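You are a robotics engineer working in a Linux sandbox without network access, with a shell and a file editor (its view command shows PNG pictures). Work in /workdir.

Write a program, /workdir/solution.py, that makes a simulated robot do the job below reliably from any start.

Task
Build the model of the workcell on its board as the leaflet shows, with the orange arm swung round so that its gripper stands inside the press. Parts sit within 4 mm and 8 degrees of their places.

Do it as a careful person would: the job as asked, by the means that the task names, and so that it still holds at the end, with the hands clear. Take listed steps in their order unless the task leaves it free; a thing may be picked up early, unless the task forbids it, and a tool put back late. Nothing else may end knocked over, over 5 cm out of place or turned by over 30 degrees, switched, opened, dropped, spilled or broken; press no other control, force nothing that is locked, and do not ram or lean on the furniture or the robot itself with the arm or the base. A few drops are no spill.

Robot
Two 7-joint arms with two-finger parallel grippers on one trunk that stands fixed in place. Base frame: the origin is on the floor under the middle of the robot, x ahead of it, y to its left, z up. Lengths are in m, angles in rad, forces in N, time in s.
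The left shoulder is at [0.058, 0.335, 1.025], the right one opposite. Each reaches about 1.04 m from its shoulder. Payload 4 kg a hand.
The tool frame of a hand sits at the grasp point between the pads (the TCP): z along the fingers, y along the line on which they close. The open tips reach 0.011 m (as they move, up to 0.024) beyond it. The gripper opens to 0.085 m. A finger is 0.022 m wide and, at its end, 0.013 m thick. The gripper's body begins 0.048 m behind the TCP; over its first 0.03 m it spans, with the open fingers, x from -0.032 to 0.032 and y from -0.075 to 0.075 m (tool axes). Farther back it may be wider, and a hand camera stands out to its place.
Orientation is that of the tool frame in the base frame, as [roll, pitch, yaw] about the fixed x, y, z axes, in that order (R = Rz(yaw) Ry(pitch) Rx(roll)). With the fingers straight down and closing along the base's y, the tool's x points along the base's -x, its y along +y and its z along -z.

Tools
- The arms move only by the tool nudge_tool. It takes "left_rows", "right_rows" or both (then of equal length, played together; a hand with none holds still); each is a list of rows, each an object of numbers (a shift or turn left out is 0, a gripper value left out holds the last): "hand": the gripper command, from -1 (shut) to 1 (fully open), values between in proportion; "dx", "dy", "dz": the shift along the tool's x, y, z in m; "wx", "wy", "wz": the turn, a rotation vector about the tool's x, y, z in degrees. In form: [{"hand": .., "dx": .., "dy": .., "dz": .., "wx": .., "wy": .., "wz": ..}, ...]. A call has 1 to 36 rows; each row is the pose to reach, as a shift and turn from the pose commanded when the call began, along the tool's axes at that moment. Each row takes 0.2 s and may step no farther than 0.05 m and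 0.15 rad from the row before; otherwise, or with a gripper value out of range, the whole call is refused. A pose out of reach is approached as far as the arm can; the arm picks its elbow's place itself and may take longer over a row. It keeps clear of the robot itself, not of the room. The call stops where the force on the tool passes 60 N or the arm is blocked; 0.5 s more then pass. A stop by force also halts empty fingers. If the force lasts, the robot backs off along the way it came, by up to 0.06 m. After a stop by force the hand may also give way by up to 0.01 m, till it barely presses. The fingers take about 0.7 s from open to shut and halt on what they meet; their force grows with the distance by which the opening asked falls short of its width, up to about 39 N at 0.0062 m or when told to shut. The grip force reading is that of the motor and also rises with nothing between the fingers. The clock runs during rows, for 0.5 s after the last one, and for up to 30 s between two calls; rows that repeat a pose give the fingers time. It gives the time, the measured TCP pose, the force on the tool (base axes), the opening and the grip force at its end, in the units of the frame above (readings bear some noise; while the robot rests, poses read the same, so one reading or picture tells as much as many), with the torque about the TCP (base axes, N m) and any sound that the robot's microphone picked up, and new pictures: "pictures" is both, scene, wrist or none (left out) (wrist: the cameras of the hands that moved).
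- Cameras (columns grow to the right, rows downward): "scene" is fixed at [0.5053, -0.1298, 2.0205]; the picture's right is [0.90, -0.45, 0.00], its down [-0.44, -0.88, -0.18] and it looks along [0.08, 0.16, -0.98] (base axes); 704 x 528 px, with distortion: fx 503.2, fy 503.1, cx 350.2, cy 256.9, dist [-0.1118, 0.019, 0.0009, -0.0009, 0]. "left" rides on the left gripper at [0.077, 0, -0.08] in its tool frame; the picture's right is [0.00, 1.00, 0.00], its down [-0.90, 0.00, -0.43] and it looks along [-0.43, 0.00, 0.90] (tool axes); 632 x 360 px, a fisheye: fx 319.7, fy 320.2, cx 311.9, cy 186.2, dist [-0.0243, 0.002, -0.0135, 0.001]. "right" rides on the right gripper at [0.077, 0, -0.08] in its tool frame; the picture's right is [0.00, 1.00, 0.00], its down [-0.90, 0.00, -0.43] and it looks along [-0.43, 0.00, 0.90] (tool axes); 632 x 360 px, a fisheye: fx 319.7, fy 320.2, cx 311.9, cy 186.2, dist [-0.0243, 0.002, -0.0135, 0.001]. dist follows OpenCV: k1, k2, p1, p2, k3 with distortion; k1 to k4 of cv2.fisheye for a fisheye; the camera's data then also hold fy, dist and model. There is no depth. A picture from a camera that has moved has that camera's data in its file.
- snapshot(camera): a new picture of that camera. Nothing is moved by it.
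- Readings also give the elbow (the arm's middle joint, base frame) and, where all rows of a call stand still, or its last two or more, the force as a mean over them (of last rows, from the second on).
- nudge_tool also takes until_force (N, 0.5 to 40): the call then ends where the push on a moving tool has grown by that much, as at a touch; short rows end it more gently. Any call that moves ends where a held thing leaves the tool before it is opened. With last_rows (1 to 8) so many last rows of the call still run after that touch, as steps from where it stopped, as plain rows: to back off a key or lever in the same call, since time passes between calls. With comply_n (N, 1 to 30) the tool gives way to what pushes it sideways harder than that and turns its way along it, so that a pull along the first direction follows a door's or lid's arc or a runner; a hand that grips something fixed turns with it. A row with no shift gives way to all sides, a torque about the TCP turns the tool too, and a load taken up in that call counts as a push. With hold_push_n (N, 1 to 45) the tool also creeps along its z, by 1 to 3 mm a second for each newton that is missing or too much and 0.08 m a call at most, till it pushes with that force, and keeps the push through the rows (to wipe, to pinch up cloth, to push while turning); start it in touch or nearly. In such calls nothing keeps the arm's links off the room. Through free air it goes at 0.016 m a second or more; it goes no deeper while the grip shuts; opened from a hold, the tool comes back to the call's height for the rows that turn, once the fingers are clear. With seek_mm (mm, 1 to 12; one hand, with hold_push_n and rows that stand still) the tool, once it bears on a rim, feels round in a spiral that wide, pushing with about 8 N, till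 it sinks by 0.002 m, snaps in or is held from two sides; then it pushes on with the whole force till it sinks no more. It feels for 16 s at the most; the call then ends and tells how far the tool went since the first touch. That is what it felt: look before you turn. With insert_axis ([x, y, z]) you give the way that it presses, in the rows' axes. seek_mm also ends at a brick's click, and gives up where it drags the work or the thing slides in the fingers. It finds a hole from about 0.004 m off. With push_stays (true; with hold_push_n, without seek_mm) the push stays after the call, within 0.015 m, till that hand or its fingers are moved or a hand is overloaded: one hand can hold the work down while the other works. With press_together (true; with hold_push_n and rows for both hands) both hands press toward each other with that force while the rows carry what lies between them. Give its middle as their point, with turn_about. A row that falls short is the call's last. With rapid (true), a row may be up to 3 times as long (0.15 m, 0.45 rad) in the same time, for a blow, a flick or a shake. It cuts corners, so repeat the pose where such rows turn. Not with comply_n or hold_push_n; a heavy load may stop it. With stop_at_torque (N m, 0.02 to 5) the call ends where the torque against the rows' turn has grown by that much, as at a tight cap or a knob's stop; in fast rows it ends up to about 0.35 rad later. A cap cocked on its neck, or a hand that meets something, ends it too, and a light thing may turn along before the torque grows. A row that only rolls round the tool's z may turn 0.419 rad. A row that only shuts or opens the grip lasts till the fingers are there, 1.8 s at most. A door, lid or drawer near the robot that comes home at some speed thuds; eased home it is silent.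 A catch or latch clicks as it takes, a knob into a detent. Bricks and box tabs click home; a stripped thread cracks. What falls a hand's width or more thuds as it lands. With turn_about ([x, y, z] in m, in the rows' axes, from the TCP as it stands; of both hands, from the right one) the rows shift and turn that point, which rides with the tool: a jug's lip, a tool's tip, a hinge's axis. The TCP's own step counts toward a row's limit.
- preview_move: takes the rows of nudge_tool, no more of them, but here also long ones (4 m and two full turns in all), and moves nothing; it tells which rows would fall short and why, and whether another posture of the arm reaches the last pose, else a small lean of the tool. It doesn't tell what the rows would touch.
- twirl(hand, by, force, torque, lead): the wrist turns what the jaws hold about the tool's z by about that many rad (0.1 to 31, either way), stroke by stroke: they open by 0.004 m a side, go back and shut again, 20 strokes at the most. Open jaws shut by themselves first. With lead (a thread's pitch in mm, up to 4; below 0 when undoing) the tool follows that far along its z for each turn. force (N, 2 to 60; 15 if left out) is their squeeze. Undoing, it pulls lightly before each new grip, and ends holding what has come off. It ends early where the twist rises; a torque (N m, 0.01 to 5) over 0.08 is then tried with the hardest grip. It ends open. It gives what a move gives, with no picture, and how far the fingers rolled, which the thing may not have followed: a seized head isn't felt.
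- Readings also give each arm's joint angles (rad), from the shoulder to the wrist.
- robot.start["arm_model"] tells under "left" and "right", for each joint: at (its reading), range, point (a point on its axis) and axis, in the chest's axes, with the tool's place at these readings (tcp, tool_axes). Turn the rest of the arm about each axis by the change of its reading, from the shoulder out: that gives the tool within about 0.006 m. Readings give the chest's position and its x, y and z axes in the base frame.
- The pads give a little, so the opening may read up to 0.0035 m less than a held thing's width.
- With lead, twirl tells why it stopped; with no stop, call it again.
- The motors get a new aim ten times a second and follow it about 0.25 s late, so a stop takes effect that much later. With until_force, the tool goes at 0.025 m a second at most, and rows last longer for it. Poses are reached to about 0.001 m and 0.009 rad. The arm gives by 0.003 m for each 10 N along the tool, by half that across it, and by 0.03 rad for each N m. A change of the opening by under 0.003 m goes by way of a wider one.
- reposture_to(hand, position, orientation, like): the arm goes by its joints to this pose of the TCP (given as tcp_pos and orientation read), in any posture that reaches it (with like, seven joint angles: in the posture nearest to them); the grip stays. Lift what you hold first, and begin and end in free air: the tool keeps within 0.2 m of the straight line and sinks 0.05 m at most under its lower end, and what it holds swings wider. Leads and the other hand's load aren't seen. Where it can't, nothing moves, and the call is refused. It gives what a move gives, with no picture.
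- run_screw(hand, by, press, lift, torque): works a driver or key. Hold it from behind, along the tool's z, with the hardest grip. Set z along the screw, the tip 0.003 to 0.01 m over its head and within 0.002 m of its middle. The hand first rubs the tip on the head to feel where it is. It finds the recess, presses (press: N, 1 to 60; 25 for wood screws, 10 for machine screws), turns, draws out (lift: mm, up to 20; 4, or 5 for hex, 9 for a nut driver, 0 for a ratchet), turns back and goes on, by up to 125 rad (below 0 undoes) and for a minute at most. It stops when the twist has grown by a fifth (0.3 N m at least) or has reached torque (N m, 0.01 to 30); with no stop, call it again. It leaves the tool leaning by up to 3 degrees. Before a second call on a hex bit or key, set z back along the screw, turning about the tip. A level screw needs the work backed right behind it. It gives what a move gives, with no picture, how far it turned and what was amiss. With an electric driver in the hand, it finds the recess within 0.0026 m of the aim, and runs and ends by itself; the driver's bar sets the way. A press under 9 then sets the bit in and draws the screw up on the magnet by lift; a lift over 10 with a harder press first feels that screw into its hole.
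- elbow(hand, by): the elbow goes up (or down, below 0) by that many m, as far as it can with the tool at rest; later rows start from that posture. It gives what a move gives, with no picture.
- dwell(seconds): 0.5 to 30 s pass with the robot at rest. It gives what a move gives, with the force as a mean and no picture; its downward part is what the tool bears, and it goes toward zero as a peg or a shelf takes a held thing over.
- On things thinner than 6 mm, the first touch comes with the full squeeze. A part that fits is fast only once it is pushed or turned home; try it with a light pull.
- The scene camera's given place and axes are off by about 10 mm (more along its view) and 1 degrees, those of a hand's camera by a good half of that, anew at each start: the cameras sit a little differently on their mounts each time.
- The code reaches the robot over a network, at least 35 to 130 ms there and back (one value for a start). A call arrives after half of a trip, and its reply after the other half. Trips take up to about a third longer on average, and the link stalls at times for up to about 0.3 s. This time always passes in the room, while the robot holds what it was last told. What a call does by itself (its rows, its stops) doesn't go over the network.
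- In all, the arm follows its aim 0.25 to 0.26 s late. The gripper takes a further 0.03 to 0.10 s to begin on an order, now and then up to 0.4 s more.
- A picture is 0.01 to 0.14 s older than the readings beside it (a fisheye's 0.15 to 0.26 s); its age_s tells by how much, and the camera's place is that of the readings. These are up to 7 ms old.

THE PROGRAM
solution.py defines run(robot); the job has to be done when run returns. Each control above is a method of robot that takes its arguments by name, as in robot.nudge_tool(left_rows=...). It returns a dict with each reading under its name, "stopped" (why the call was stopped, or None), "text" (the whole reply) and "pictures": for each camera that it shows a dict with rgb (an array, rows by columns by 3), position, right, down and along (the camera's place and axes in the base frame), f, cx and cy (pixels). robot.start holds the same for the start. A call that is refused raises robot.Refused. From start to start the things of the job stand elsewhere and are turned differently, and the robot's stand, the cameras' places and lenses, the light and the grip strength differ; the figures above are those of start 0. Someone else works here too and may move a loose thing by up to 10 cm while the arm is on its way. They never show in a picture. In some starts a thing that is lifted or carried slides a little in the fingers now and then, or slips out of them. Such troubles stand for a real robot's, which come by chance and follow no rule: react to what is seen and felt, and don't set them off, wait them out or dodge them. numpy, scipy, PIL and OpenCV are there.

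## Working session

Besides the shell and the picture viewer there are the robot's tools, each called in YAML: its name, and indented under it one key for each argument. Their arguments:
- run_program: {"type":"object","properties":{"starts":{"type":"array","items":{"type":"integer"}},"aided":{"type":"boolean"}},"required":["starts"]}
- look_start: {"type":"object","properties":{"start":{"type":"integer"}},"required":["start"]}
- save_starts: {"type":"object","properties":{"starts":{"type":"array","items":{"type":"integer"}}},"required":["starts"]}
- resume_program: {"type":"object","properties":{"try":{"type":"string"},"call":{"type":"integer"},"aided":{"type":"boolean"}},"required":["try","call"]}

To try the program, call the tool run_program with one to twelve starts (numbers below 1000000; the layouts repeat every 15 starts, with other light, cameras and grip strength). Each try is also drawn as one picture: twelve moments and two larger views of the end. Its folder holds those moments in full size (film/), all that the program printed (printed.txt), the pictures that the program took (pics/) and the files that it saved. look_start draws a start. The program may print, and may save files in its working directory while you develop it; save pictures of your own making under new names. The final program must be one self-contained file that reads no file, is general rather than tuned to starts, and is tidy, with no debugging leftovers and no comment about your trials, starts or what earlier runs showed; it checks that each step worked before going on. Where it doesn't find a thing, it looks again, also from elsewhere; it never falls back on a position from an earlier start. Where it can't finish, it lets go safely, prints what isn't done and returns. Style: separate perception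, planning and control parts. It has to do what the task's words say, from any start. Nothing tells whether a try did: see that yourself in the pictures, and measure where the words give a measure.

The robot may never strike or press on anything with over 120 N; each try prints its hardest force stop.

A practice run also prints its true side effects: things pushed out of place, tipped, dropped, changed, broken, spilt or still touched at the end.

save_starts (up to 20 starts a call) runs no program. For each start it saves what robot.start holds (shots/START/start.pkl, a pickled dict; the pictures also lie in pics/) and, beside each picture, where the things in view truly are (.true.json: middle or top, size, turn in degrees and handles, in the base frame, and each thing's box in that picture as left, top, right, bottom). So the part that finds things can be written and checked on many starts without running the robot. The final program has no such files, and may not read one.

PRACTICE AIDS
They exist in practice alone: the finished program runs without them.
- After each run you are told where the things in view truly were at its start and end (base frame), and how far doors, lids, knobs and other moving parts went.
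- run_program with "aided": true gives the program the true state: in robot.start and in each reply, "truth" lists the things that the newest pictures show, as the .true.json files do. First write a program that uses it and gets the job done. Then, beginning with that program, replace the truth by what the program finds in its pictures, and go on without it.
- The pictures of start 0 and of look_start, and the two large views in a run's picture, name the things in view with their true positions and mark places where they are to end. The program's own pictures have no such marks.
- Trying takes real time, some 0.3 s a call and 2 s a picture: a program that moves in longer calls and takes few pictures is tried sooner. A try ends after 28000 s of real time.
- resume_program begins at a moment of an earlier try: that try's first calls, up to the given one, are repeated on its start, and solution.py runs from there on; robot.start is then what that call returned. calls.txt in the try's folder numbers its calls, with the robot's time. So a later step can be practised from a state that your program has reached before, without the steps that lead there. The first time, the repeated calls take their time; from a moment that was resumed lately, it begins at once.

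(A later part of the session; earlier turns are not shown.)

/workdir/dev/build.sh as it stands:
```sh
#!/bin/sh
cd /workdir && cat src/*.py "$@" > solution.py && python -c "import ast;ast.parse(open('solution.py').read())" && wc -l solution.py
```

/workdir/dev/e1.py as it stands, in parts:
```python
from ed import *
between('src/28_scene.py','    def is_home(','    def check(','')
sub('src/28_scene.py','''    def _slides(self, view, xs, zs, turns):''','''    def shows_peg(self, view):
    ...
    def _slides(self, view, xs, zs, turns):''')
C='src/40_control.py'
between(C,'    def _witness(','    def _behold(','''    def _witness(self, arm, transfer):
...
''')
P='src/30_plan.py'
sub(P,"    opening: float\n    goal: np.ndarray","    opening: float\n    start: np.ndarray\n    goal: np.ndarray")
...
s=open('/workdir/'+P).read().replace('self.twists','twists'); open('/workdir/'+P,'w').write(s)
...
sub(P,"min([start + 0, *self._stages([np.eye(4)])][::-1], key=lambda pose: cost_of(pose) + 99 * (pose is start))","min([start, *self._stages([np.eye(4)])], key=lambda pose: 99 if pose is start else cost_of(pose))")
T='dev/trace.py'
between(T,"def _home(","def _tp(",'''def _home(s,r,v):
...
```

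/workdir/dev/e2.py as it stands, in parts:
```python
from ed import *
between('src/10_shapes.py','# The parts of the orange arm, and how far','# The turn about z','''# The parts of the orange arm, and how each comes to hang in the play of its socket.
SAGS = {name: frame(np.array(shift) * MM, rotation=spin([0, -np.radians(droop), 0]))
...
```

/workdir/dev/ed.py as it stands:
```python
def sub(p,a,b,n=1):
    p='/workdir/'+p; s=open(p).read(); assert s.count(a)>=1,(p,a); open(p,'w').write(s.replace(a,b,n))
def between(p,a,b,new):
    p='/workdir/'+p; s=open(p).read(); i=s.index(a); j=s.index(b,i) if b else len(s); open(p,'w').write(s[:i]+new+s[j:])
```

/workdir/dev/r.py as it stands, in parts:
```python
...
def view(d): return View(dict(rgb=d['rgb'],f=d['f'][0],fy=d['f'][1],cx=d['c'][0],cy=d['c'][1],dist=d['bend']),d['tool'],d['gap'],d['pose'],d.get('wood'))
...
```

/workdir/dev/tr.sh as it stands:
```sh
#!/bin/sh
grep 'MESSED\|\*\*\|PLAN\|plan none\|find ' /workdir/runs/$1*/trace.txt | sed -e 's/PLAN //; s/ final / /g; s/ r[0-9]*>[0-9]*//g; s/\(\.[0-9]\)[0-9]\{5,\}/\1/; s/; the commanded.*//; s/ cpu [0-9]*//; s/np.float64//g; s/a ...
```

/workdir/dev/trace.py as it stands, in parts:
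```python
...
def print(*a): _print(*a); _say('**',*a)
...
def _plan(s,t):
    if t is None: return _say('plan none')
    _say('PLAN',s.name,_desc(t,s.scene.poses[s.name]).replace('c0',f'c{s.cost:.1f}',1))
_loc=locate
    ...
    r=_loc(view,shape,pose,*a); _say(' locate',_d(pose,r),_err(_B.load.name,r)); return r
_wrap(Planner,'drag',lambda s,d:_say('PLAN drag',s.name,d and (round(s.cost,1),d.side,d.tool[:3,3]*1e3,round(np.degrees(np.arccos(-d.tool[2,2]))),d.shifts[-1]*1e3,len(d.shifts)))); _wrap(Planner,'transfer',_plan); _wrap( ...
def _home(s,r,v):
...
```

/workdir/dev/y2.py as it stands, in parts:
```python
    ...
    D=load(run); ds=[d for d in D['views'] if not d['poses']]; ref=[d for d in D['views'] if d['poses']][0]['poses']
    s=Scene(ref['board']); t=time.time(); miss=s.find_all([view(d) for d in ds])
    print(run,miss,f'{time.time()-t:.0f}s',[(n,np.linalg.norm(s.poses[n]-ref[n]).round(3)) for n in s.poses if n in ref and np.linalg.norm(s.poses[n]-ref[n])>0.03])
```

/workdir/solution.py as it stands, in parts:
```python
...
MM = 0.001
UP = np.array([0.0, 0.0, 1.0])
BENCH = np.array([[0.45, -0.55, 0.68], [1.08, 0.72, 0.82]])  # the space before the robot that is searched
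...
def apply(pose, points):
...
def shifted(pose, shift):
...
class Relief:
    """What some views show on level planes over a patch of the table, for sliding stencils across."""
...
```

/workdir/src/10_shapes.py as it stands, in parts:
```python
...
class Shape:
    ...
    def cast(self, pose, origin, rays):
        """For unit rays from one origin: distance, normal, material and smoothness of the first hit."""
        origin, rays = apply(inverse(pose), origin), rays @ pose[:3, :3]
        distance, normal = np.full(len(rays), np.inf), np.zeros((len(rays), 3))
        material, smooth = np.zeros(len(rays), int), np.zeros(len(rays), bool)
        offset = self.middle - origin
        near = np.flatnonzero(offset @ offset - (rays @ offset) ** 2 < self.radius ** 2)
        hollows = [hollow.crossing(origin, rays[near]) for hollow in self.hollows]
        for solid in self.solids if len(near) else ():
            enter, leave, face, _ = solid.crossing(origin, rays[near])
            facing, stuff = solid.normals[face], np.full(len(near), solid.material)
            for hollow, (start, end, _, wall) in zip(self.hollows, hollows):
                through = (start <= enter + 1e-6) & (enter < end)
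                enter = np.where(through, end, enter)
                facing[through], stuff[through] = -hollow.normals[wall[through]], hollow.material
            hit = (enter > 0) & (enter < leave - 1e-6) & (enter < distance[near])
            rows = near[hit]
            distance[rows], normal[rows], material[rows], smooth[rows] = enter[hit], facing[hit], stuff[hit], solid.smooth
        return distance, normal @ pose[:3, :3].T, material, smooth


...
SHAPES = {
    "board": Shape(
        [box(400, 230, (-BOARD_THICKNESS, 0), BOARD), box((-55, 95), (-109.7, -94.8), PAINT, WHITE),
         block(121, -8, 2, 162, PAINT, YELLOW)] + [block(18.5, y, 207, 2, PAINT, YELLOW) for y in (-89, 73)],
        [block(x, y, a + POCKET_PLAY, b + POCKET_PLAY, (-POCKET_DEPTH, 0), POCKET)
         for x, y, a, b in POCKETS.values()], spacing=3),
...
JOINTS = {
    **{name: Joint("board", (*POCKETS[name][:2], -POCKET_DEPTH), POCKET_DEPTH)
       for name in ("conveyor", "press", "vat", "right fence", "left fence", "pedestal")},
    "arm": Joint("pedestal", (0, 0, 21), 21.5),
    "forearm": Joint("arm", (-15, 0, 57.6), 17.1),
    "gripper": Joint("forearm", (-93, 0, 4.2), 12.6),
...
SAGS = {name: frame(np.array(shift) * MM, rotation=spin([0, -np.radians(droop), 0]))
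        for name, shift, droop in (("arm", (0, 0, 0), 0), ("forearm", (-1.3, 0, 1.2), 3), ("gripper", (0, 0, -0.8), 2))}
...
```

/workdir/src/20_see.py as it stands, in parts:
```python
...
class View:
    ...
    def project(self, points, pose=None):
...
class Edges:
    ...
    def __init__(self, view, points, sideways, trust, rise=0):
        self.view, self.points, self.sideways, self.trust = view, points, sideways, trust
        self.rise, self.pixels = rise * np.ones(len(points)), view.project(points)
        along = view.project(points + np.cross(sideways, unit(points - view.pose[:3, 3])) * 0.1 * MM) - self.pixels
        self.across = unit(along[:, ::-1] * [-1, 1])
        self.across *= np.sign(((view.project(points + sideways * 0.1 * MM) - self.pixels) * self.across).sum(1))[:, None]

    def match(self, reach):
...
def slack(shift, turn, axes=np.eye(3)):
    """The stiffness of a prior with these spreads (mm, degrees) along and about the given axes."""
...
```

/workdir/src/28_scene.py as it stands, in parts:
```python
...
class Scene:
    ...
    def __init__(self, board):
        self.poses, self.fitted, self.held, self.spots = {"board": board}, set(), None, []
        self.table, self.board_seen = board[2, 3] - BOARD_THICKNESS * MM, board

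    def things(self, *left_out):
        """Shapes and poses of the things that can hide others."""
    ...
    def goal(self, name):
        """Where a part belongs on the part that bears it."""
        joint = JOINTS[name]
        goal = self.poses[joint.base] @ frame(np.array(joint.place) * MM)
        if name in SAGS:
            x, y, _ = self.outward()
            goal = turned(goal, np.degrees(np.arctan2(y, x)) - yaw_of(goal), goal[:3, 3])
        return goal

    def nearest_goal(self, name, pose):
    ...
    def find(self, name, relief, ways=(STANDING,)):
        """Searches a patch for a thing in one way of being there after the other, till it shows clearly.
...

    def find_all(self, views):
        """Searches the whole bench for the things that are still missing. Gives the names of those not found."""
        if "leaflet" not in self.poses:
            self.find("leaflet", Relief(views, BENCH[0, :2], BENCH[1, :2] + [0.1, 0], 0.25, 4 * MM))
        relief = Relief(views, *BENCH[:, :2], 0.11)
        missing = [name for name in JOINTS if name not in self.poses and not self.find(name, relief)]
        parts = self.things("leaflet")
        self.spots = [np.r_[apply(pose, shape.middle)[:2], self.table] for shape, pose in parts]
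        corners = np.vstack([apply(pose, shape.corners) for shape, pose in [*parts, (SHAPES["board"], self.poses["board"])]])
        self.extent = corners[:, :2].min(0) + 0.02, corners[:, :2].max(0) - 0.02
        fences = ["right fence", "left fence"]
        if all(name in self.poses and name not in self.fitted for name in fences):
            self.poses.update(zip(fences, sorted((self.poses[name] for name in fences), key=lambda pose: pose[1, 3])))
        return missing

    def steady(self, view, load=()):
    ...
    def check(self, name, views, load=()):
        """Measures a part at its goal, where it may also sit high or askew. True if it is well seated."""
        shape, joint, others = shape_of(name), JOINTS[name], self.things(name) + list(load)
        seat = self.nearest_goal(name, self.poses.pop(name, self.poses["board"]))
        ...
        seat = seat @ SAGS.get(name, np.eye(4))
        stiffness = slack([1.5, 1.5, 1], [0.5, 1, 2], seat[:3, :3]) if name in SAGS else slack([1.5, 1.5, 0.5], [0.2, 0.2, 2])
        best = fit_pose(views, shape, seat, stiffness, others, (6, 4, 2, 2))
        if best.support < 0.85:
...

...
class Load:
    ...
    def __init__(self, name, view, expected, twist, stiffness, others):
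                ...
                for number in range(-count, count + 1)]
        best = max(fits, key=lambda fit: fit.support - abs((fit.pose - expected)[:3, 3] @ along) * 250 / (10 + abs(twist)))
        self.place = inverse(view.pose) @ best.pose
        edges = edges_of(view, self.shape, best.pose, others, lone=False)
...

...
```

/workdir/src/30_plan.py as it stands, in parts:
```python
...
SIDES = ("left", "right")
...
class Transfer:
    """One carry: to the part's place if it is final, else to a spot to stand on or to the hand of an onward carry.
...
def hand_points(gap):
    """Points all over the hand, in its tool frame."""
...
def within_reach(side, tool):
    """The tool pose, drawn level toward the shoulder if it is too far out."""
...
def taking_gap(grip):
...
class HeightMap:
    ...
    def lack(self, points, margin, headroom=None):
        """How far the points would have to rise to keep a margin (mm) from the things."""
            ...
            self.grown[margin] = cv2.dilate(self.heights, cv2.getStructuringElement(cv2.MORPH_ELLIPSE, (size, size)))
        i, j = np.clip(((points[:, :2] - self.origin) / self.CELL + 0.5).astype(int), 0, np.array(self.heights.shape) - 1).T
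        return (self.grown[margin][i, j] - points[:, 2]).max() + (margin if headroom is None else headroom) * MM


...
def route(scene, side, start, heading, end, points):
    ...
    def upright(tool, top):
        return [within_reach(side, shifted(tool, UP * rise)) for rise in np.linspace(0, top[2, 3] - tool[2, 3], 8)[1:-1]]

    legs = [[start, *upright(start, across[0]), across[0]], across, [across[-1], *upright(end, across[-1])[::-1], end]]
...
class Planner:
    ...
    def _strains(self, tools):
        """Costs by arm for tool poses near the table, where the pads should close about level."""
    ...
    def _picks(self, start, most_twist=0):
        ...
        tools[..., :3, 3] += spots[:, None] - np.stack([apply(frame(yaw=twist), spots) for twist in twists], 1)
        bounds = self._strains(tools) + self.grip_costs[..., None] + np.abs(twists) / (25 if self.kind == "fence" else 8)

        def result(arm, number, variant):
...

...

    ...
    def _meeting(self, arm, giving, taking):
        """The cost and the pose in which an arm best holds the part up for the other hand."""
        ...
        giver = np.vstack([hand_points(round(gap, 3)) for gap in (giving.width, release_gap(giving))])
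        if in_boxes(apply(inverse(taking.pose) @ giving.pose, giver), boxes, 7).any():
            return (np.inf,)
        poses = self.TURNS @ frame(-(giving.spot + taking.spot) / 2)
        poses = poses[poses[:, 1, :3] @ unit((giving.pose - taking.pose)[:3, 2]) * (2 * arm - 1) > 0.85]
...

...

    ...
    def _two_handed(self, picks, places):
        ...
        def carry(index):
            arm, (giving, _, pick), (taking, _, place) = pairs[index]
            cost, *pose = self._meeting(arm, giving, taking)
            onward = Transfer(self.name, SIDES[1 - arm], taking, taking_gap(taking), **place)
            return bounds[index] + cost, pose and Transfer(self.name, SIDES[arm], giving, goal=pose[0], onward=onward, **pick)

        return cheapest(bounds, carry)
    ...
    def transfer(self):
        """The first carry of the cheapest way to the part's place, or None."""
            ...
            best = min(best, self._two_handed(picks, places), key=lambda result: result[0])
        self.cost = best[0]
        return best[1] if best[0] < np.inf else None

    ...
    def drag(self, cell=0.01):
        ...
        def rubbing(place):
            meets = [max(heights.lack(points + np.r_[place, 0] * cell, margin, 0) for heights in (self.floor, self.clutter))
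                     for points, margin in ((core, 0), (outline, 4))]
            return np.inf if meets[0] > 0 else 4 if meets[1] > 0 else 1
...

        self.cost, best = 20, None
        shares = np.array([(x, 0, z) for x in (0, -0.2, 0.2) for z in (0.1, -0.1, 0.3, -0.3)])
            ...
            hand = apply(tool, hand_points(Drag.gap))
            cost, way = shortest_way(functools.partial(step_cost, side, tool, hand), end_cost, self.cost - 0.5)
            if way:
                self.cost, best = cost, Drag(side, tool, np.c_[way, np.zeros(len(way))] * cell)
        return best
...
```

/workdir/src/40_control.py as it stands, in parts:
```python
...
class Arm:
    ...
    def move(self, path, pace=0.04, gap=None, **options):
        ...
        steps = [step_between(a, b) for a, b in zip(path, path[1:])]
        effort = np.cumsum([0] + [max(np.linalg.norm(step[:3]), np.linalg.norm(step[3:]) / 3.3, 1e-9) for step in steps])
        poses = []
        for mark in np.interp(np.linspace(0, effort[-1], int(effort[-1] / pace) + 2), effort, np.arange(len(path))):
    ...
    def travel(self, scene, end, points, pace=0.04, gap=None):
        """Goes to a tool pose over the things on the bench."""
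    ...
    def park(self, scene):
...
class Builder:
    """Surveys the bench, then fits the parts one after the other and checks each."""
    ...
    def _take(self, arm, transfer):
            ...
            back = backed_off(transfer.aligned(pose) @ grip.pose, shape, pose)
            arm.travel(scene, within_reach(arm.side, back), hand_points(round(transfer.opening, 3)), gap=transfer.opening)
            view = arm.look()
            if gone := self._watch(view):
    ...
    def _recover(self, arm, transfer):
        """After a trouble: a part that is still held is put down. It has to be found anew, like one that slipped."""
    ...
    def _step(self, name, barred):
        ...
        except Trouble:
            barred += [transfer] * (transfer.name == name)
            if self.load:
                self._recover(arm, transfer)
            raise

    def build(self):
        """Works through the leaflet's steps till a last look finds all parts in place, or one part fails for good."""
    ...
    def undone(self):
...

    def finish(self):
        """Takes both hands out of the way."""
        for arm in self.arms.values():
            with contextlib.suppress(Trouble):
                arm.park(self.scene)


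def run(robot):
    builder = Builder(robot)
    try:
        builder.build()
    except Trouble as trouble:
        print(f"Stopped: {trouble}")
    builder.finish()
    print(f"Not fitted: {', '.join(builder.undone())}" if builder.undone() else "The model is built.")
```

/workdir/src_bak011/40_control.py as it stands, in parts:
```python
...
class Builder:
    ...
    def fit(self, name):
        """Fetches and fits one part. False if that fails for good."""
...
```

View /workdir/start0/pics/000_scene.png

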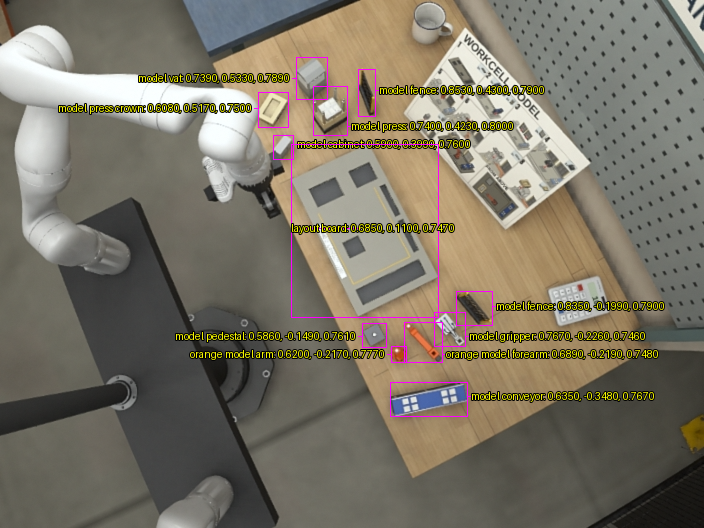

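```bash
cd /workdir/dev && cat > e3.py <<'EOF'
from ed import *
sub('src/10_shapes.py','''            distance[rows], normal[rows], material[rows], smooth[rows] = enter[hit], facing[hit], stuff[hit], solid.smooth
''','''            distance[rows], normal[rows] = enter[hit], facing[hit]
            material[rows], smooth[rows] = stuff[hit], solid.smooth
''')
sub('src/20_see.py','''        self.across *= np.sign(((view.project(points + sideways * 0.1 * MM) - self.pixels) * self.across).sum(1))[:, None]
''','''        aside = view.project(points + sideways * 0.1 * MM) - self.pixels
        self.across *= np.sign((aside * self.across).sum(1))[:, None]
''')
sub('src/28_scene.py','''        self.poses, self.fitted, self.held, self.spots = {"board": board}, set(), None, []
''','''        self.poses, self.fitted, self.held = {"board": board}, set(), None
        self.spots, self.extent = [], BENCH[:, :2]
''')
between('src/28_scene.py','    def find_all(self, views):','        fences = ["right fence"','''    def find_all(self, views):
        """Searches the whole bench for the leaflet and the parts, and notes where there is room to stand a part."""
        self.find("leaflet", Relief(views, BENCH[0, :2], BENCH[1, :2] + [0.1, 0], 0.25, 4 * MM))
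        relief = Relief(views, *BENCH[:, :2], 0.11)
        for name in JOINTS:
            self.find(name, relief)
        parts, board = self.things("leaflet"), (SHAPES["board"], self.poses["board"])
        self.spots = [np.r_[apply(pose, shape.middle)[:2], self.table] for shape, pose in parts]
        corners = np.vstack([apply(pose, shape.corners) for shape, pose in [*parts, board]])
        self.extent = corners[:, :2].min(0) + 0.02, corners[:, :2].max(0) - 0.02
''')
sub('src/28_scene.py','''        if all(name in self.poses and name not in self.fitted for name in fences):
            self.poses.update(zip(fences, sorted((self.poses[name] for name in fences), key=lambda pose: pose[1, 3])))
        return missing
''','''        if all(name in self.poses for name in fences):
            self.poses.update(zip(fences, sorted((self.poses[name] for name in fences), key=lambda pose: pose[1, 3])))
''')
sub('src/28_scene.py','''        stiffness = slack([1.5, 1.5, 1], [0.5, 1, 2], seat[:3, :3]) if name in SAGS else slack([1.5, 1.5, 0.5], [0.2, 0.2, 2])
''','''        if name in SAGS:
            stiffness = slack([1.5, 1.5, 1], [0.5, 1, 2], seat[:3, :3])
        else:
            stiffness = slack([1.5, 1.5, 0.5], [0.2, 0.2, 2])
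''')
sub('src/28_scene.py','''        best = max(fits, key=lambda fit: fit.support - abs((fit.pose - expected)[:3, 3] @ along) * 250 / (10 + abs(twist)))
''','''        penalty = 250 / (10 + abs(twist))
        best = max(fits, key=lambda fit: fit.support - penalty * abs((fit.pose - expected)[:3, 3] @ along))
''')
sub('src/30_plan.py','''        i, j = np.clip(((points[:, :2] - self.origin) / self.CELL + 0.5).astype(int), 0, np.array(self.heights.shape) - 1).T
''','''        cells = ((points[:, :2] - self.origin) / self.CELL + 0.5).astype(int)
        i, j = np.clip(cells, 0, np.array(self.heights.shape) - 1).T
''')
sub('src/30_plan.py','''        return [within_reach(side, shifted(tool, UP * rise)) for rise in np.linspace(0, top[2, 3] - tool[2, 3], 8)[1:-1]]
''','''        rises = np.linspace(0, top[2, 3] - tool[2, 3], 8)[1:-1]
        return [within_reach(side, shifted(tool, UP * rise)) for rise in rises]
''')
sub('src/30_plan.py','''        bounds = self._strains(tools) + self.grip_costs[..., None] + np.abs(twists) / (25 if self.kind == "fence" else 8)
''','''        twist_costs = np.abs(twists) / (25 if self.kind == "fence" else 8)
        bounds = self._strains(tools) + self.grip_costs[..., None] + twist_costs
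''')
sub('src/30_plan.py','''            cost, *pose = self._meeting(arm, giving, taking)
            onward = Transfer(self.name, SIDES[1 - arm], taking, taking_gap(taking), **place)
            return bounds[index] + cost, pose and Transfer(self.name, SIDES[arm], giving, goal=pose[0], onward=onward, **pick)
''','''            cost, pose = self._meeting(arm, giving, taking)
            onward = Transfer(self.name, SIDES[1 - arm], taking, taking_gap(taking), **place)
            return bounds[index] + cost, Transfer(self.name, SIDES[arm], giving, goal=pose, onward=onward, **pick)
''')
sub('src/30_plan.py','''boxes, 7).any():
            return (np.inf,)
''','''boxes, 7).any():
            return np.inf, None
''')
sub('src/30_plan.py','''            meets = [max(heights.lack(points + np.r_[place, 0] * cell, margin, 0) for heights in (self.floor, self.clutter))
''','''            shift = np.r_[place, 0] * cell
            meets = [max(heights.lack(points + shift, margin, 0) for heights in (self.floor, self.clutter))
''')
sub('src/30_plan.py','''        self.cost = best[0]
''','',2)
sub('src/30_plan.py','''        self.cost, best = 20, None''','''        least, best = 20, None''')
sub('src/30_plan.py','''end_cost, self.cost - 0.5)''','''end_cost, least - 0.5)''')
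sub('src/30_plan.py','''                self.cost, best = cost, Drag''','''                least, best = cost, Drag''')
sub('src/40_control.py','''        effort = np.cumsum([0] + [max(np.linalg.norm(step[:3]), np.linalg.norm(step[3:]) / 3.3, 1e-9) for step in steps])
''','''        lengths = [max(np.linalg.norm(step[:3]), np.linalg.norm(step[3:]) / 3.3, 1e-9) for step in steps]
        effort = np.cumsum([0] + lengths)
''')
sub('src/40_control.py','''            arm.travel(scene, within_reach(arm.side, back), hand_points(round(transfer.opening, 3)), gap=transfer.opening)
''','''            hand = hand_points(round(transfer.opening, 3))
            arm.travel(scene, within_reach(arm.side, back), hand, gap=transfer.opening)
''')
sub('dev/trace.py',""".replace('c0',f'c{s.cost:.1f}',1))""",""".replace('c0 ',''))""")
sub('dev/trace.py',"""(round(s.cost,1),d.side""","""(d.side""")
sub('dev/y2.py',"miss=s.find_all([view(d) for d in ds])","s.find_all([view(d) for d in ds]); miss=[n for n in JOINTS if n not in s.poses]")
EOF
python e3.py && cd .. && dev/build.sh && awk 'length>120 {print FILENAME":"FNR": "length}' src/*.py; grep -n "find_all" src/*.py
python - <<'EOF'
import ast,re,collections
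src=open('/workdir/solution.py').read(); t=ast.parse(src)
names=collections.Counter(re.findall(r'[A-Za-z_]\w*',src))
for n in ast.walk(t):
    if isinstance(n,(ast.FunctionDef,ast.ClassDef)) and names[n.name]<2: print('unused def',n.name)
    if isinstance(n,(ast.Import,ast.ImportFrom)):
        for a in n.names:
            if names[a.asname or a.name]<2: print('unused import',a.name)
    if isinstance(n,ast.Name) and isinstance(n.ctx,ast.Store) and names[n.id]<2: print('unused name',n.id,n.lineno)
    if isinstance(n,ast.Attribute) and isinstance(n.ctx,ast.Store) and len(re.findall(r'\.'+n.attr+r'\b',src))<2: print('unused attr',n.attr,n.lineno)
    if isinstance(n,ast.FunctionDef):
        used={x.id for x in ast.walk(n) if isinstance(x,ast.Name) and isinstance(x.ctx,ast.Load)}
        for a in n.args.args:
            if a.arg not in used and a.arg!='self': print('unused arg',n.name,a.arg)
        for x in ast.walk(n):
            if isinstance(x,ast.Name) and isinstance(x.ctx,ast.Store) and x.id not in used and x.id!='_': print('unused local',n.name,x.id,x.lineno)
EOF
```

```text
2190 solution.py
src/28_scene.py:149:    def find_all(self, views):
src/40_control.py:164:        self.scene.find_all([view for _, view in taken])
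unused def run
```

```bash
cd /workdir/dev && cat > e3.py <<'EOF'
from ed import *
sub('src/40_control.py','''            barred += [transfer] * (transfer.name == name)
            if self.load:
                self._recover(arm, transfer)
            raise
''','''            if transfer.name == name:
                barred.append(transfer)
            raise
        finally:
            if self.load:
                self._recover(arm, transfer)
''')
between('src/40_control.py','    def finish(self):',None,'''    def finish(self):
        """Takes both hands out of the way and tells how far the model has got."""
        for arm in self.arms.values():
            with contextlib.suppress(Trouble):
                arm.park(self.scene)
        print(f"Not fitted: {', '.join(self.undone())}" if self.undone() else "The model is built.")


def run(robot):
    builder = Builder(robot)
    try:
        builder.build()
    except Trouble as trouble:
        print(f"Stopped: {trouble}")
    finally:
        builder.finish()
''')
EOF
python e3.py && cd .. && dev/build.sh dev/trace.py
```

```text
2289 solution.py
```

run_program:
  starts: [71,72,73,74,75,76,77]
  aided: true

```text
start 71: the program ran to its end; ended at 731 s after 394 calls; force stops 0; side effects: none; picture: runs/028_start71/film.png
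truly, at the start (base frame, m): model press middle [0.761, 0.39, 0.8], turned -122.0 degrees; model press crown middle [0.627, 0.494, 0.75], turned -104.0 degrees; model cabinet middle [0.647, 0.417, 0.76], turned -94.0 degrees; model vat middle [0.725, 0.484, 0.789], turned -104.0 degrees; model conveyor middle [0.755, -0.341, 0.767], turned -116.0 degrees; model fence middle [0.87, 0.37, 0.79], turned -76.0 degrees; model fence middle [0.837, -0.21, 0.79], turned -91.0 degrees; model pedestal middle [0.569, -0.162, 0.761], turned -88.0 degrees; orange model arm middle [0.63, -0.231, 0.777], turned -100.0 degrees; orange model forearm middle [0.684, -0.174, 0.748], turned -95.0 degrees; model gripper middle [0.765, -0.22, 0.746], turned -63.0 degrees; layout board middle [0.685, 0.11, 0.747], turned -90.0 degrees
truly, at the end (base frame, m): model press middle [0.641, 0.238, 0.806], turned -90.0 degrees; model press crown middle [0.641, 0.237, 0.868], turned -90.0 degrees; model cabinet middle [0.641, 0.237, 0.891], turned -90.0 degrees; model vat middle [0.747, 0.238, 0.795], turned -90.0 degrees; model conveyor middle [0.685, -0.048, 0.773], turned -90.0 degrees; model fence middle [0.78, 0.145, 0.796], turned -90.0 degrees; model fence middle [0.78, 0.04, 0.796], turned -90.0 degrees; model pedestal middle [0.64, 0.075, 0.767], turned -90.0 degrees; orange model arm middle [0.64, 0.079, 0.806], turned -90.0 degrees; orange model forearm middle [0.641, 0.131, 0.832], turned -91.0 degrees; model gripper middle [0.642, 0.219, 0.828], turned -91.0 degrees
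crown: it does not show where it was
The model is built.
cpu 261 MB 493

start 72: the program ran to its end; ended at 811 s after 409 calls; force stops 0; side effects: none; picture: runs/028_start72/film.png
truly, at the start (base frame, m): model press middle [0.725, 0.401, 0.8], turned -68.0 degrees; model press crown middle [0.611, 0.516, 0.75], turned -115.0 degrees; model cabinet middle [0.593, 0.405, 0.76], turned -124.0 degrees; model vat middle [0.727, 0.545, 0.789], turned -83.0 degrees; model conveyor middle [0.631, -0.332, 0.767], turned -94.0 degrees; model fence middle [0.84, 0.286, 0.79], turned -87.0 degrees; model fence middle [0.855, -0.16, 0.79], turned -63.0 degrees; model pedestal middle [0.591, -0.163, 0.761], turned -95.0 degrees; orange model arm middle [0.597, -0.237, 0.777], turned -101.0 degrees; orange model forearm middle [0.683, -0.173, 0.748], turned -113.0 degrees; model gripper middle [0.776, -0.218, 0.746], turned -67.0 degrees; layout board middle [0.685, 0.11, 0.747], turned -90.0 degrees
truly, at the end (base frame, m): model press middle [0.641, 0.238, 0.806], turned -90.0 degrees; model press crown middle [0.641, 0.238, 0.868], turned -90.0 degrees; model cabinet middle [0.641, 0.238, 0.891], turned -90.0 degrees; model vat middle [0.747, 0.238, 0.795], turned -89.0 degrees; model conveyor middle [0.685, -0.048, 0.773], turned -90.0 degrees; model fence middle [0.78, 0.144, 0.796], turned -90.0 degrees; model fence middle [0.78, 0.04, 0.796], turned -90.0 degrees; model pedestal middle [0.64, 0.074, 0.767], turned -90.0 degrees; orange model arm middle [0.64, 0.078, 0.806], turned -89.0 degrees; orange model forearm middle [0.638, 0.13, 0.833], turned -89.0 degrees; model gripper middle [0.636, 0.218, 0.828], turned -89.0 degrees
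pedestal: not where it was: arm
pedestal SLID [-0.01 -0.09 -2.46 -0.03  0.01 -0.07]
gripper: stopped in row 1 (right hand): the held thing left the tool; the commanded pose is now the measured one
The model is built.
cpu 327 MB 487

start 73: the program ran to its end; ended at 689 s after 387 calls; force stops 0; side effects: none; picture: runs/028_start73/film.png
truly, at the start (base frame, m): model press middle [0.708, 0.389, 0.8], turned -73.0 degrees; model press crown middle [0.599, 0.446, 0.75], turned -102.0 degrees; model cabinet middle [0.615, 0.343, 0.76], turned -85.0 degrees; model vat middle [0.707, 0.54, 0.789], turned -81.0 degrees; model conveyor middle [0.759, -0.345, 0.767], turned -59.0 degrees; model fence middle [0.86, 0.422, 0.79], turned -94.0 degrees; model fence middle [0.881, -0.175, 0.79], turned -73.0 degrees; model pedestal middle [0.6, -0.152, 0.761], turned -86.0 degrees; orange model arm middle [0.618, -0.265, 0.777], turned -70.0 degrees; orange model forearm middle [0.691, -0.202, 0.748], turned -102.0 degrees; model gripper middle [0.763, -0.214, 0.746], turned -90.0 degrees; layout board middle [0.685, 0.11, 0.747], turned -90.0 degrees
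truly, at the end (base frame, m): model press middle [0.641, 0.238, 0.806], turned -90.0 degrees; model press crown middle [0.641, 0.238, 0.868], turned -90.0 degrees; model cabinet middle [0.641, 0.238, 0.891], turned -89.0 degrees; model vat middle [0.748, 0.238, 0.795], turned -90.0 degrees; model conveyor middle [0.685, -0.049, 0.773], turned -90.0 degrees; model fence middle [0.781, 0.145, 0.796], turned -90.0 degrees; model fence middle [0.78, 0.039, 0.796], turned -90.0 degrees; model pedestal middle [0.64, 0.075, 0.767], turned -90.0 degrees; orange model arm middle [0.64, 0.078, 0.806], turned -90.0 degrees; orange model forearm middle [0.64, 0.13, 0.832], turned -90.0 degrees; model gripper middle [0.64, 0.218, 0.828], turned -90.0 degrees
The model is built.
cpu 229 MB 450

start 74: the program ran to its end; ended at 859 s after 495 calls; force stops 0; side effects: none; picture: runs/028_start74/film.png
truly, at the start (base frame, m): model press middle [0.735, 0.374, 0.8], turned -64.0 degrees; model press crown middle [0.627, 0.522, 0.75], turned -86.0 degrees; model cabinet middle [0.57, 0.351, 0.76], turned -80.0 degrees; model vat middle [0.761, 0.487, 0.789], turned -103.0 degrees; model conveyor middle [0.662, -0.352, 0.767], turned -79.0 degrees; model fence middle [0.901, 0.372, 0.79], turned -124.0 degrees; model fence middle [0.815, -0.154, 0.79], turned -93.0 degrees; model pedestal middle [0.593, -0.147, 0.761], turned -91.0 degrees; orange model arm middle [0.596, -0.251, 0.777], turned -66.0 degrees; orange model forearm middle [0.709, -0.225, 0.748], turned -95.0 degrees; model gripper middle [0.764, -0.204, 0.746], turned -88.0 degrees; layout board middle [0.685, 0.11, 0.747], turned -90.0 degrees
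truly, at the end (base frame, m): model press middle [0.64, 0.238, 0.806], turned -90.0 degrees; model press crown middle [0.64, 0.238, 0.868], turned -90.0 degrees; model cabinet middle [0.64, 0.238, 0.891], turned -90.0 degrees; model vat middle [0.747, 0.238, 0.795], turned -90.0 degrees; model conveyor middle [0.685, -0.049, 0.773], turned -90.0 degrees; model fence middle [0.78, 0.145, 0.796], turned -90.0 degrees; model fence middle [0.78, 0.039, 0.796], turned -90.0 degrees; model pedestal middle [0.64, 0.075, 0.767], turned -90.0 degrees; orange model arm middle [0.64, 0.078, 0.806], turned -90.0 degrees; orange model forearm middle [0.639, 0.131, 0.832], turned -90.0 degrees; model gripper middle [0.639, 0.219, 0.83], turned -90.0 degrees
vat SLID [ -6.07  -0.42 -17.66   0.04   3.97   0.09]
arm SLID [-0.08  5.74 -5.51  7.    0.16  0.4 ]
cabinet: stopped in row 7 (left hand): the held thing left the tool; the commanded pose is now the measured one
The model is built.
cpu 276 MB 447

start 75: the program ran to its end; ended at 751 s after 400 calls; force stops 0; side effects: none; picture: runs/028_start75/film.png
truly, at the start (base frame, m): model press middle [0.74, 0.423, 0.8], turned -82.0 degrees; model press crown middle [0.608, 0.517, 0.75], turned -55.0 degrees; model cabinet middle [0.59, 0.399, 0.76], turned -61.0 degrees; model vat middle [0.739, 0.533, 0.789], turned -76.0 degrees; model conveyor middle [0.635, -0.348, 0.767], turned -105.0 degrees; model fence middle [0.853, 0.43, 0.79], turned -97.0 degrees; model fence middle [0.835, -0.199, 0.79], turned -78.0 degrees; model pedestal middle [0.586, -0.149, 0.761], turned -88.0 degrees; orange model arm middle [0.62, -0.217, 0.777], turned -68.0 degrees; orange model forearm middle [0.689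, -0.219, 0.748], turned -74.0 degrees; model gripper middle [0.767, -0.226, 0.746], turned -79.0 degrees
truly, at the end (base frame, m): model press middle [0.641, 0.238, 0.806], turned -90.0 degrees; model press crown middle [0.641, 0.238, 0.868], turned -90.0 degrees; model cabinet middle [0.64, 0.238, 0.891], turned -91.0 degrees; model vat middle [0.747, 0.238, 0.795], turned -91.0 degrees; model conveyor middle [0.685, -0.048, 0.773], turned -90.0 degrees; model fence middle [0.78, 0.144, 0.796], turned -90.0 degrees; model fence middle [0.78, 0.04, 0.796], turned -90.0 degrees; model pedestal middle [0.64, 0.075, 0.767], turned -90.0 degrees; orange model arm middle [0.64, 0.078, 0.806], turned -90.0 degrees; orange model forearm middle [0.641, 0.13, 0.832], turned -90.0 degrees; model gripper middle [0.641, 0.218, 0.828], turned -90.0 degrees
conveyor: not where it was: arm
The model is built.
cpu 281 MB 458

start 76: the program ran to its end; ended at 1367 s after 654 calls; force stops 0; side effects: none; picture: runs/028_start76/film.png
truly, at the start (base frame, m): model press middle [0.731, 0.397, 0.8], turned -99.0 degrees; model press crown middle [0.609, 0.51, 0.75], turned -75.0 degrees; model cabinet middle [0.588, 0.359, 0.76], turned -107.0 degrees; model vat middle [0.709, 0.533, 0.789], turned -89.0 degrees; model conveyor middle [0.768, -0.349, 0.767], turned -111.0 degrees; model fence middle [0.872, 0.428, 0.79], turned -93.0 degrees; model fence middle [0.899, -0.124, 0.79], turned -75.0 degrees; model pedestal middle [0.582, -0.146, 0.761], turned -75.0 degrees; orange model arm middle [0.621, -0.244, 0.777], turned -70.0 degrees; orange model forearm middle [0.702, -0.182, 0.748], turned -72.0 degrees; model gripper middle [0.777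, -0.209, 0.746], turned -72.0 degrees; layout board middle [0.685, 0.11, 0.747], turned -90.0 degrees
truly, at the end (base frame, m): model press middle [0.641, 0.237, 0.806], turned -90.0 degrees; model press crown middle [0.641, 0.237, 0.868], turned -90.0 degrees; model cabinet middle [0.641, 0.237, 0.891], turned -90.0 degrees; model vat middle [0.747, 0.238, 0.795], turned -90.0 degrees; model conveyor middle [0.685, -0.049, 0.773], turned -90.0 degrees; model fence middle [0.78, 0.145, 0.796], turned -90.0 degrees; model fence middle [0.781, 0.04, 0.796], turned -90.0 degrees; model pedestal middle [0.64, 0.075, 0.767], turned -90.0 degrees; orange model arm middle [0.64, 0.078, 0.806], turned -90.0 degrees; orange model forearm middle [0.641, 0.131, 0.832], turned -90.0 degrees; model gripper middle [0.641, 0.219, 0.828], turned -90.0 degrees
right fence: stopped in row 10 (left hand): the held thing left the tool; the commanded pose is now the measured one
pedestal SLID [ 0.09 -0.13 -2.9  -0.25 -0.15  0.03]
arm: not where it was: arm
arm: stopped in row 1 (right hand): the held thing left the tool; the commanded pose is now the measured one
arm: it does not show in its place
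forearm: stopped in row 5 (right hand): the held thing left the tool; the commanded pose is now the measured one
The model is built.
cpu 628 MB 454

start 77: the program ran to its end; ended at 707 s after 388 calls; force stops 0; side effects: none; picture: runs/028_start77/film.png
truly, at the start (base frame, m): model press middle [0.731, 0.418, 0.8], turned -93.0 degrees; model press crown middle [0.628, 0.517, 0.75], turned -82.0 degrees; model cabinet middle [0.57, 0.387, 0.76], turned -105.0 degrees; model vat middle [0.75, 0.532, 0.789], turned -104.0 degrees; model conveyor middle [0.669, -0.353, 0.767], turned -98.0 degrees; model fence middle [0.843, 0.444, 0.79], turned -103.0 degrees; model fence middle [0.813, -0.158, 0.79], turned -90.0 degrees; model pedestal middle [0.605, -0.161, 0.761], turned -55.0 degrees; orange model arm middle [0.606, -0.25, 0.777], turned -88.0 degrees; orange model forearm middle [0.692, -0.178, 0.748], turned -96.0 degrees; model gripper middle [0.755, -0.186, 0.746], turned -92.0 degrees
truly, at the end (base frame, m): model press middle [0.64, 0.237, 0.806], turned -91.0 degrees; model press crown middle [0.64, 0.237, 0.868], turned -91.0 degrees; model cabinet middle [0.641, 0.237, 0.891], turned -91.0 degrees; model vat middle [0.747, 0.237, 0.795], turned -91.0 degrees; model conveyor middle [0.684, -0.049, 0.773], turned -90.0 degrees; model fence middle [0.779, 0.145, 0.796], turned -90.0 degrees; model fence middle [0.78, 0.039, 0.796], turned -90.0 degrees; model pedestal middle [0.64, 0.074, 0.767], turned -90.0 degrees; orange model arm middle [0.64, 0.077, 0.806], turned -90.0 degrees; orange model forearm middle [0.639, 0.13, 0.832], turned -90.0 degrees; model gripper middle [0.64, 0.218, 0.828], turned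 -91.0 degrees
conveyor SLID [ 1.05  0.07 -0.    0.07 -1.81  0.05]
The model is built.
cpu 222 MB 456
```

```bash
cd /workdir; dev/tr.sh 028_start72 | tail -14; grep -n "" runs/028_start72/trace.txt | sed -n '/PLAN gripper/,/PLAN crown/p' | cut -c1-230 | head -70
```

```text
192 find arm True 2 [ 617.94 -262.97 739.34] [-0. -0. 1.] -101.4 ERR [ 0.41 -1.67 -0.31] tilt 0.0/0
201 find arm True 5 [ 617.82 -262.48 739.34] [-0. -0. 1.] -101.2 ERR [ 0.27 -1.19 -0.31] tilt 0.0/0
201 pedestal right w44 s[ 0. 0. 16.5] tw0 lean-5>-5 h-95>-90 True
219 ** pedestal SLID [-0.01 -0.09 -2.46 -0.03 0.01 -0.07]
228 arm right w18 s[-11. 0. 50.] tw0 lean10>10 h79>90 True
252 forearm right w19 s[0. 0. 9.] tw0 lean5>5 h67>90 True
275 gripper right w18 s[0. 0. 8.] tw0 lean15>15 h-67>-90 False
287 ** gripper: stopped in row 1 (right hand): the held thing left the tool
294 find gripper True 2 [ 726.03 -227.13 739.34] [ 0. -0. 1.] -80.5 ERR [ 0.45 -0.46 -0.41] tilt 0.0/0
303 find gripper True 5 [ 725.88 -227.26 739.34] [ 0. -0. 1.] -80.5 ERR [ 0.29 -0.6 -0.41] tilt 0.0/0
316 gripper right w18 s[0. 0. 8.] tw0 lean25>22 h99>90 True
351 crown left w54 s[ 0. 0. 11.] tw0 lean-0>-0 h-25>-0 True
373 cabinet left w24 s[ 0. 0. 26.] tw0 lean-0>-0 h-34>-0 True
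409 ** The model is built.
107:[275 531.1] PLAN gripper right w18 s[0. 0. 8.] tw0 lean15>15 h-67>-90 r718>661 final False
108:[279 565.8]   fit refit _take gripper 0.79/572 [-2.86  0.42 -0.74 -0.15 -0.06  0.09]
109:[280 568.6]   call {'until_force': 7} [ 787.3 -243.7  768.7] F [-1.2, -0.4, -0.5] M [0.0, -0.02, 0.0] gap 0.0391 
110:[283 570.9] load gripper 0.71 gap 18.0 [-1.26  0.9   0.02 -0.   -0.01  0.22] in tool [-3.02  0.77 30.31]
111:[286 575.4]   call {} [ 683.5 -203.9  790.7] F [0.0, 0.5, -0.2] M [0.01, -0.01, 0.01] gap 0.0001 stopped in row 1 (right hand): the held thing left the tool
112:[287 576.6] ** gripper: stopped in row 1 (right hand): the held thing left the tool; the commanded pose is now the measured one
113:[294 585.0] find gripper True 2 cpu 265 [ 726.03 -227.13  739.34] [ 0. -0.  1.] -80.59807388636902 ERR [ 0.45 -0.46 -0.41] tilt 0.0/0
114:[297 592.7]   not steadied
115:[303 600.4] find gripper True 5 cpu 303 [ 725.88 -227.26  739.34] [ 0. -0.  1.] -80.56472505446442 ERR [ 0.29 -0.6  -0.41] tilt 0.0/0
116:[316 650.6]   fit unsettled inspect forearm 0.90/696 [-0.65  0.02  0.01 -0.41 -0.57 -0.01]
117:[316 650.6]   fit unsettled inspect arm 0.91/270 [-0.48  0.73  0.53 -0.72 -0.13 -0.05]
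118:[316 650.6]   fit unsettled inspect pedestal 0.70/154 [-0.09  0.24  0.79 -0.23 -0.11 -0.05]
119:[316 650.6]   fit unsettled inspect fence 0.80/760 [-1.59 -0.42 -1.5  -0.4   1.29 -0.13]
120:[316 650.6]   fit unsettled inspect fence 0.96/885 [ 0.07  0.35  0.44  0.17 -0.5  -0.15]
121:[316 650.6]   fit unsettled inspect vat 0.86/593 [ 0.36  0.62  0.17  0.34 -0.04  0.12]
122:[316 650.6]   fit unsettled inspect press 0.84/728 [ 0.28 -0.21  0.54 -0.37  0.06  0.22]
123:[316 650.6]   fit unsettled inspect conveyor 0.96/653 [ 0.56 -0.52  0.37 -0.76 -0.08 -0.04]
124:[316 650.6] PLAN gripper right w18 s[0. 0. 8.] tw0 lean25>22 h99>90 r691>713 final True
125:[320 663.3]   fit refit _take gripper 0.86/484 [ 0.45 -0.44 -0.92 -0.15 -0.04  0.21]
126:[321 667.1]   call {'until_force': 7} [ 727.4 -235.8  767.2] F [0.4, -0.8, 0.0] M [0.0, -0.02, 0.01] gap 0.0397 
127:[324 669.4] load gripper 0.75 gap 18.0 [ 0.55  0.54 -1.06 -0.08 -0.04 -0.01] in tool [-4.56  0.62 29.81]
128:[329 679.0]   fit refit _measure forearm 0.84/55 [-0.83 -0.57  0.03  0.01 -0.   -0.37]
129:[329 679.0]  measure [-0.8   0.93 27.03  0.02 -0.01  0.09] ERR [-0.64 -0.81 -1.67] tilt 2.9/3
130:[332 682.2]   fit refit _measure forearm 0.83/46 [-0.27 -0.2   0.02  0.    0.   -0.29]
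131:[332 682.2]  measure [-0.33 -0.37 15.07 -0.05  0.06 -0.37] ERR [-0.7  -0.31 -1.66] tilt 3.0/3
132:[332 682.2]  seated tool [638.88 175.67 856.13]
133:[333 685.7]   call {'until_force': 4} [641.1 174.7 856.2] F [-0.5, 0.6, -0.5] M [-0.03, 0.02, 0.02] gap 0.018 
134:[335 686.8]  shows_peg True true rel [0.05 0.   3.55] 3
135:[336 689.7]   call {'until_force': 4} [637.4 175.8 855.3] F [0.2, -0.5, 0.8] M [-0.03, 0.02, 0.02] gap 0.018 
136:[351 715.0]   fit check _check forearm 0.91/840 [-1.49 -0.11  0.11 -0.05 -0.04  0.7 ]
137:[351 715.0] check forearm True 4 [-1.49  1.19  1.31 -3.05 -0.08  0.71] ERR [-0.81  0.13  0.28] tilt 3.3/4
138:[351 715.0]   fit check _check gripper 0.88/1293 [ 0.09 -0.55  0.07 -0.07 -0.    0.61]
139:[351 715.0] check gripper True 4 [ 0.08 -0.6  -0.73 -2.07 -0.02  0.62] ERR [-1.14 -0.5  -0.62] tilt 5.3/5
140:[351 715.0] PLAN crown left w54 s[ 0.  0. 11.] tw0 lean-0>-0 h-25>-0 r583>612 final True
```

```bash
cd /workdir && sed -n '/PLAN gripper/,/PLAN crown/p' runs/028_start74/trace.txt | cut -c1-200 | head -50; dev/tr.sh 028_start76
```

```text
[357 615.6] PLAN gripper right w18 s[0. 0. 8.] tw0 lean25>23 h92>90 r714>710 final True
[361 628.1]   fit refit _take gripper 0.90/459 [ 1.25  0.86 -0.81 -0.1  -0.02  0.18]
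[362 631.0]   call {'until_force': 7} [ 766.3 -249.6  768. ] F [-0.8, 0.3, -0.1] M [0.02, -0.04, 0.02] gap 0.0393 
[365 633.1] load gripper 0.80 gap 17.8 [ 0.99  0.53 -0.54 -0.04 -0.01 -0.11] in tool [-2.1   1.02 32.27]
[370 642.9]   fit refit _measure forearm 0.88/25 [-0.07 -1.    0.04  0.01 -0.    0.15]
[370 642.9]  measure [-0.38 -1.51 26.78  0.11 -0.12  0.43] ERR [ 0.05 -1.   -2.94] tilt 1.7/2
[373 645.8]   fit refit _measure forearm 0.68/28 [-0.54  0.14  0.   -0.   -0.   -0.32]
[373 645.8]  measure [-0.74 -1.03 15.2  -0.12  0.21 -0.06] ERR [ 0.01 -1.35 -2.66] tilt 2.0/2
[373 645.8]  seated tool [639.45 175.33 859.9 ]
[374 649.3]   call {'until_force': 4} [640.1 175.9 861.2] F [-0.1, -0.1, 0.2] M [0.0, -0.01, -0.01] gap 0.0178 
[376 650.3]  shows_peg True true rel [-0.66  0.    9.95] 4
[377 653.2]   call {'until_force': 4} [639.3 173.7 858.2] F [-0.2, -1.4, 0.9] M [-0.02, 0.04, -0.02] gap 0.0178 
[392 676.5]   fit check _check forearm 0.86/821 [-0.86 -0.39 -0.82 -0.63  0.04  0.56]
[392 676.5] check forearm True 4 [-0.86  0.89  0.39 -3.63  0.02  0.58] ERR [ 0.03 -1.18 -0.1 ] tilt 3.0/4
[392 676.5]   fit check _check gripper 0.88/1310 [ 0.15 -0.37  1.2  -1.28 -0.05  0.58]
[392 676.5] check gripper True 4 [ 0.15 -0.41  0.4  -3.28 -0.05  0.59] ERR [ 0.31 -1.54 -2.24] tilt 6.3/8
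[392 676.5] PLAN crown left w54 s[ 0.  0. 11.] tw0 lean-0>0 h5>-0 r600>611 final True
42 conveyor right w42 s[ 0. 0. 44.] tw0 lean5>5 h-21>0 True
66 press left w43 s[ 0. 0. 63.5] tw0 lean-0>-0 h-9>0 True
89 vat left w50 s[ 0. 0. 72.] tw0 lean-0>-0 h1>0 True
122 right fence left w4 s[-15. 0. 88.] tw30 lean50>50 h-44>-90 True
134 ** right fence: stopped in row 10 (left hand): the held thing left the tool
157 find right fence True 2 [835.67 -0.88 747.78] [ 0.98 0.19 -0.05] -79.1 ERR [1.5 0.51 0.11] tilt 93.1/93
167 find right fence True 5 [835.49 -0.83 747.78] [ 0.98 0.19 -0.05] -78.8 ERR [1.28 0.8 0.11] tilt 93.1/93
181 plan none
181 drag right fence ('right', ([863.38, 1.68, 775.45]), 30, ([ -90., -330., 0.]), 37)
194 find right fence True 2 [ 743.16 -332.92 747.78] [ 0.98 0.2 -0.05] -78.5 ERR [-0.11 -0.01 0.11] tilt 93.1/93
203 find right fence True 5 [ 744.34 -332.95 747.78] [ 0.98 0.2 -0.05] -78.4 ERR [ 1.07 -0. 0.11] tilt 93.1/93
203 right fence right w16 s[-20. -7. 8.] tw0 lean3>-39 h-78>-48 False => left w4 s[ 0. 0. 88.] tw0.0 lean55>45 h-16>-90 True
250 left fence left w4 s[15. 0. 88.] tw50 lean35>35 h-43>-90 True
284 pedestal left w44 s[ 0. 0. 16.5] tw0 lean5>5 h-75>-90 True
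304 ** pedestal SLID [ 0.09 -0.13 -2.9 -0.25 -0.15 0.03]
327 arm right w18 s[-11. 0. 50.] tw0 lean10>11 h109>90 True
333 ** arm: not where it was: arm
340 find arm True 2 [ 650.67 -333.18 739.93] [-0. -0. 1.] -69.4 ERR [0.85 0.01 0.28] tilt 0.0/0
349 find arm True 5 [ 650.72 -333.26 739.93] [0. 0. 1.] -68.4 ERR [ 0.86 -0.08 0.28] tilt 0.0/0
349 arm right w18 s[-11. 0. 50.] tw0 lean-10>-11 h-68>-90 True
360 ** arm: stopped in row 1 (right hand): the held thing left the tool
366 find arm True 2 [ 650.97 -332.56 739.93] [-0. 0. 1.] -69.5 ERR [ 1.15 -0.37 0.28] tilt 0.0/0
375 find arm True 5 [ 650.85 -332.95 739.93] [-0. 0. 1.] -69.2 ERR [ 1.02 -0.76 0.28] tilt 0.0/0
388 arm right w18 s[-11. 0. 50.] tw0 lean20>21 h111>90 True
417 ** arm: it does not show in its place
440 find arm True 7 [641.05 74.86 768.52] [-0. -0. 1.] -89.6 ERR [-0.14 0.16 0.87] tilt 0.3/0
440 arm left w18 s[-11. 0. 50.] tw0 lean-0>-2 h-90>-90 True
462 forearm right w19 s[0. 0. 9.] tw0 lean10>10 h108>90 True
473 ** forearm: stopped in row 5 (right hand): the held thing left the tool
479 find forearm True 2 [ 713.96 -220.24 739.93] [0. 0. 1.] -71.4 ERR [0.49 0.98 0.33] tilt 0.0/0
488 find forearm True 5 [ 714.51 -220.52 739.93] [-0. 0. 1.] -71.3 ERR [0.95 0.67 0.33] tilt 0.0/0
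501 forearm right w19 s[0. 0. 9.] tw0 lean-10>-10 h-71>-90 True
523 gripper right w18 s[0. 0. 8.] tw-20 lean30>27 h88>90 True
572 crown left w54 s[ 0. 0. 11.] tw0 lean-0>0 h16>0 True
594 cabinet left w24 s[ 0. 0. 26.] tw0 lean-0>0 h-17>0 True
654 ** The model is built.
```

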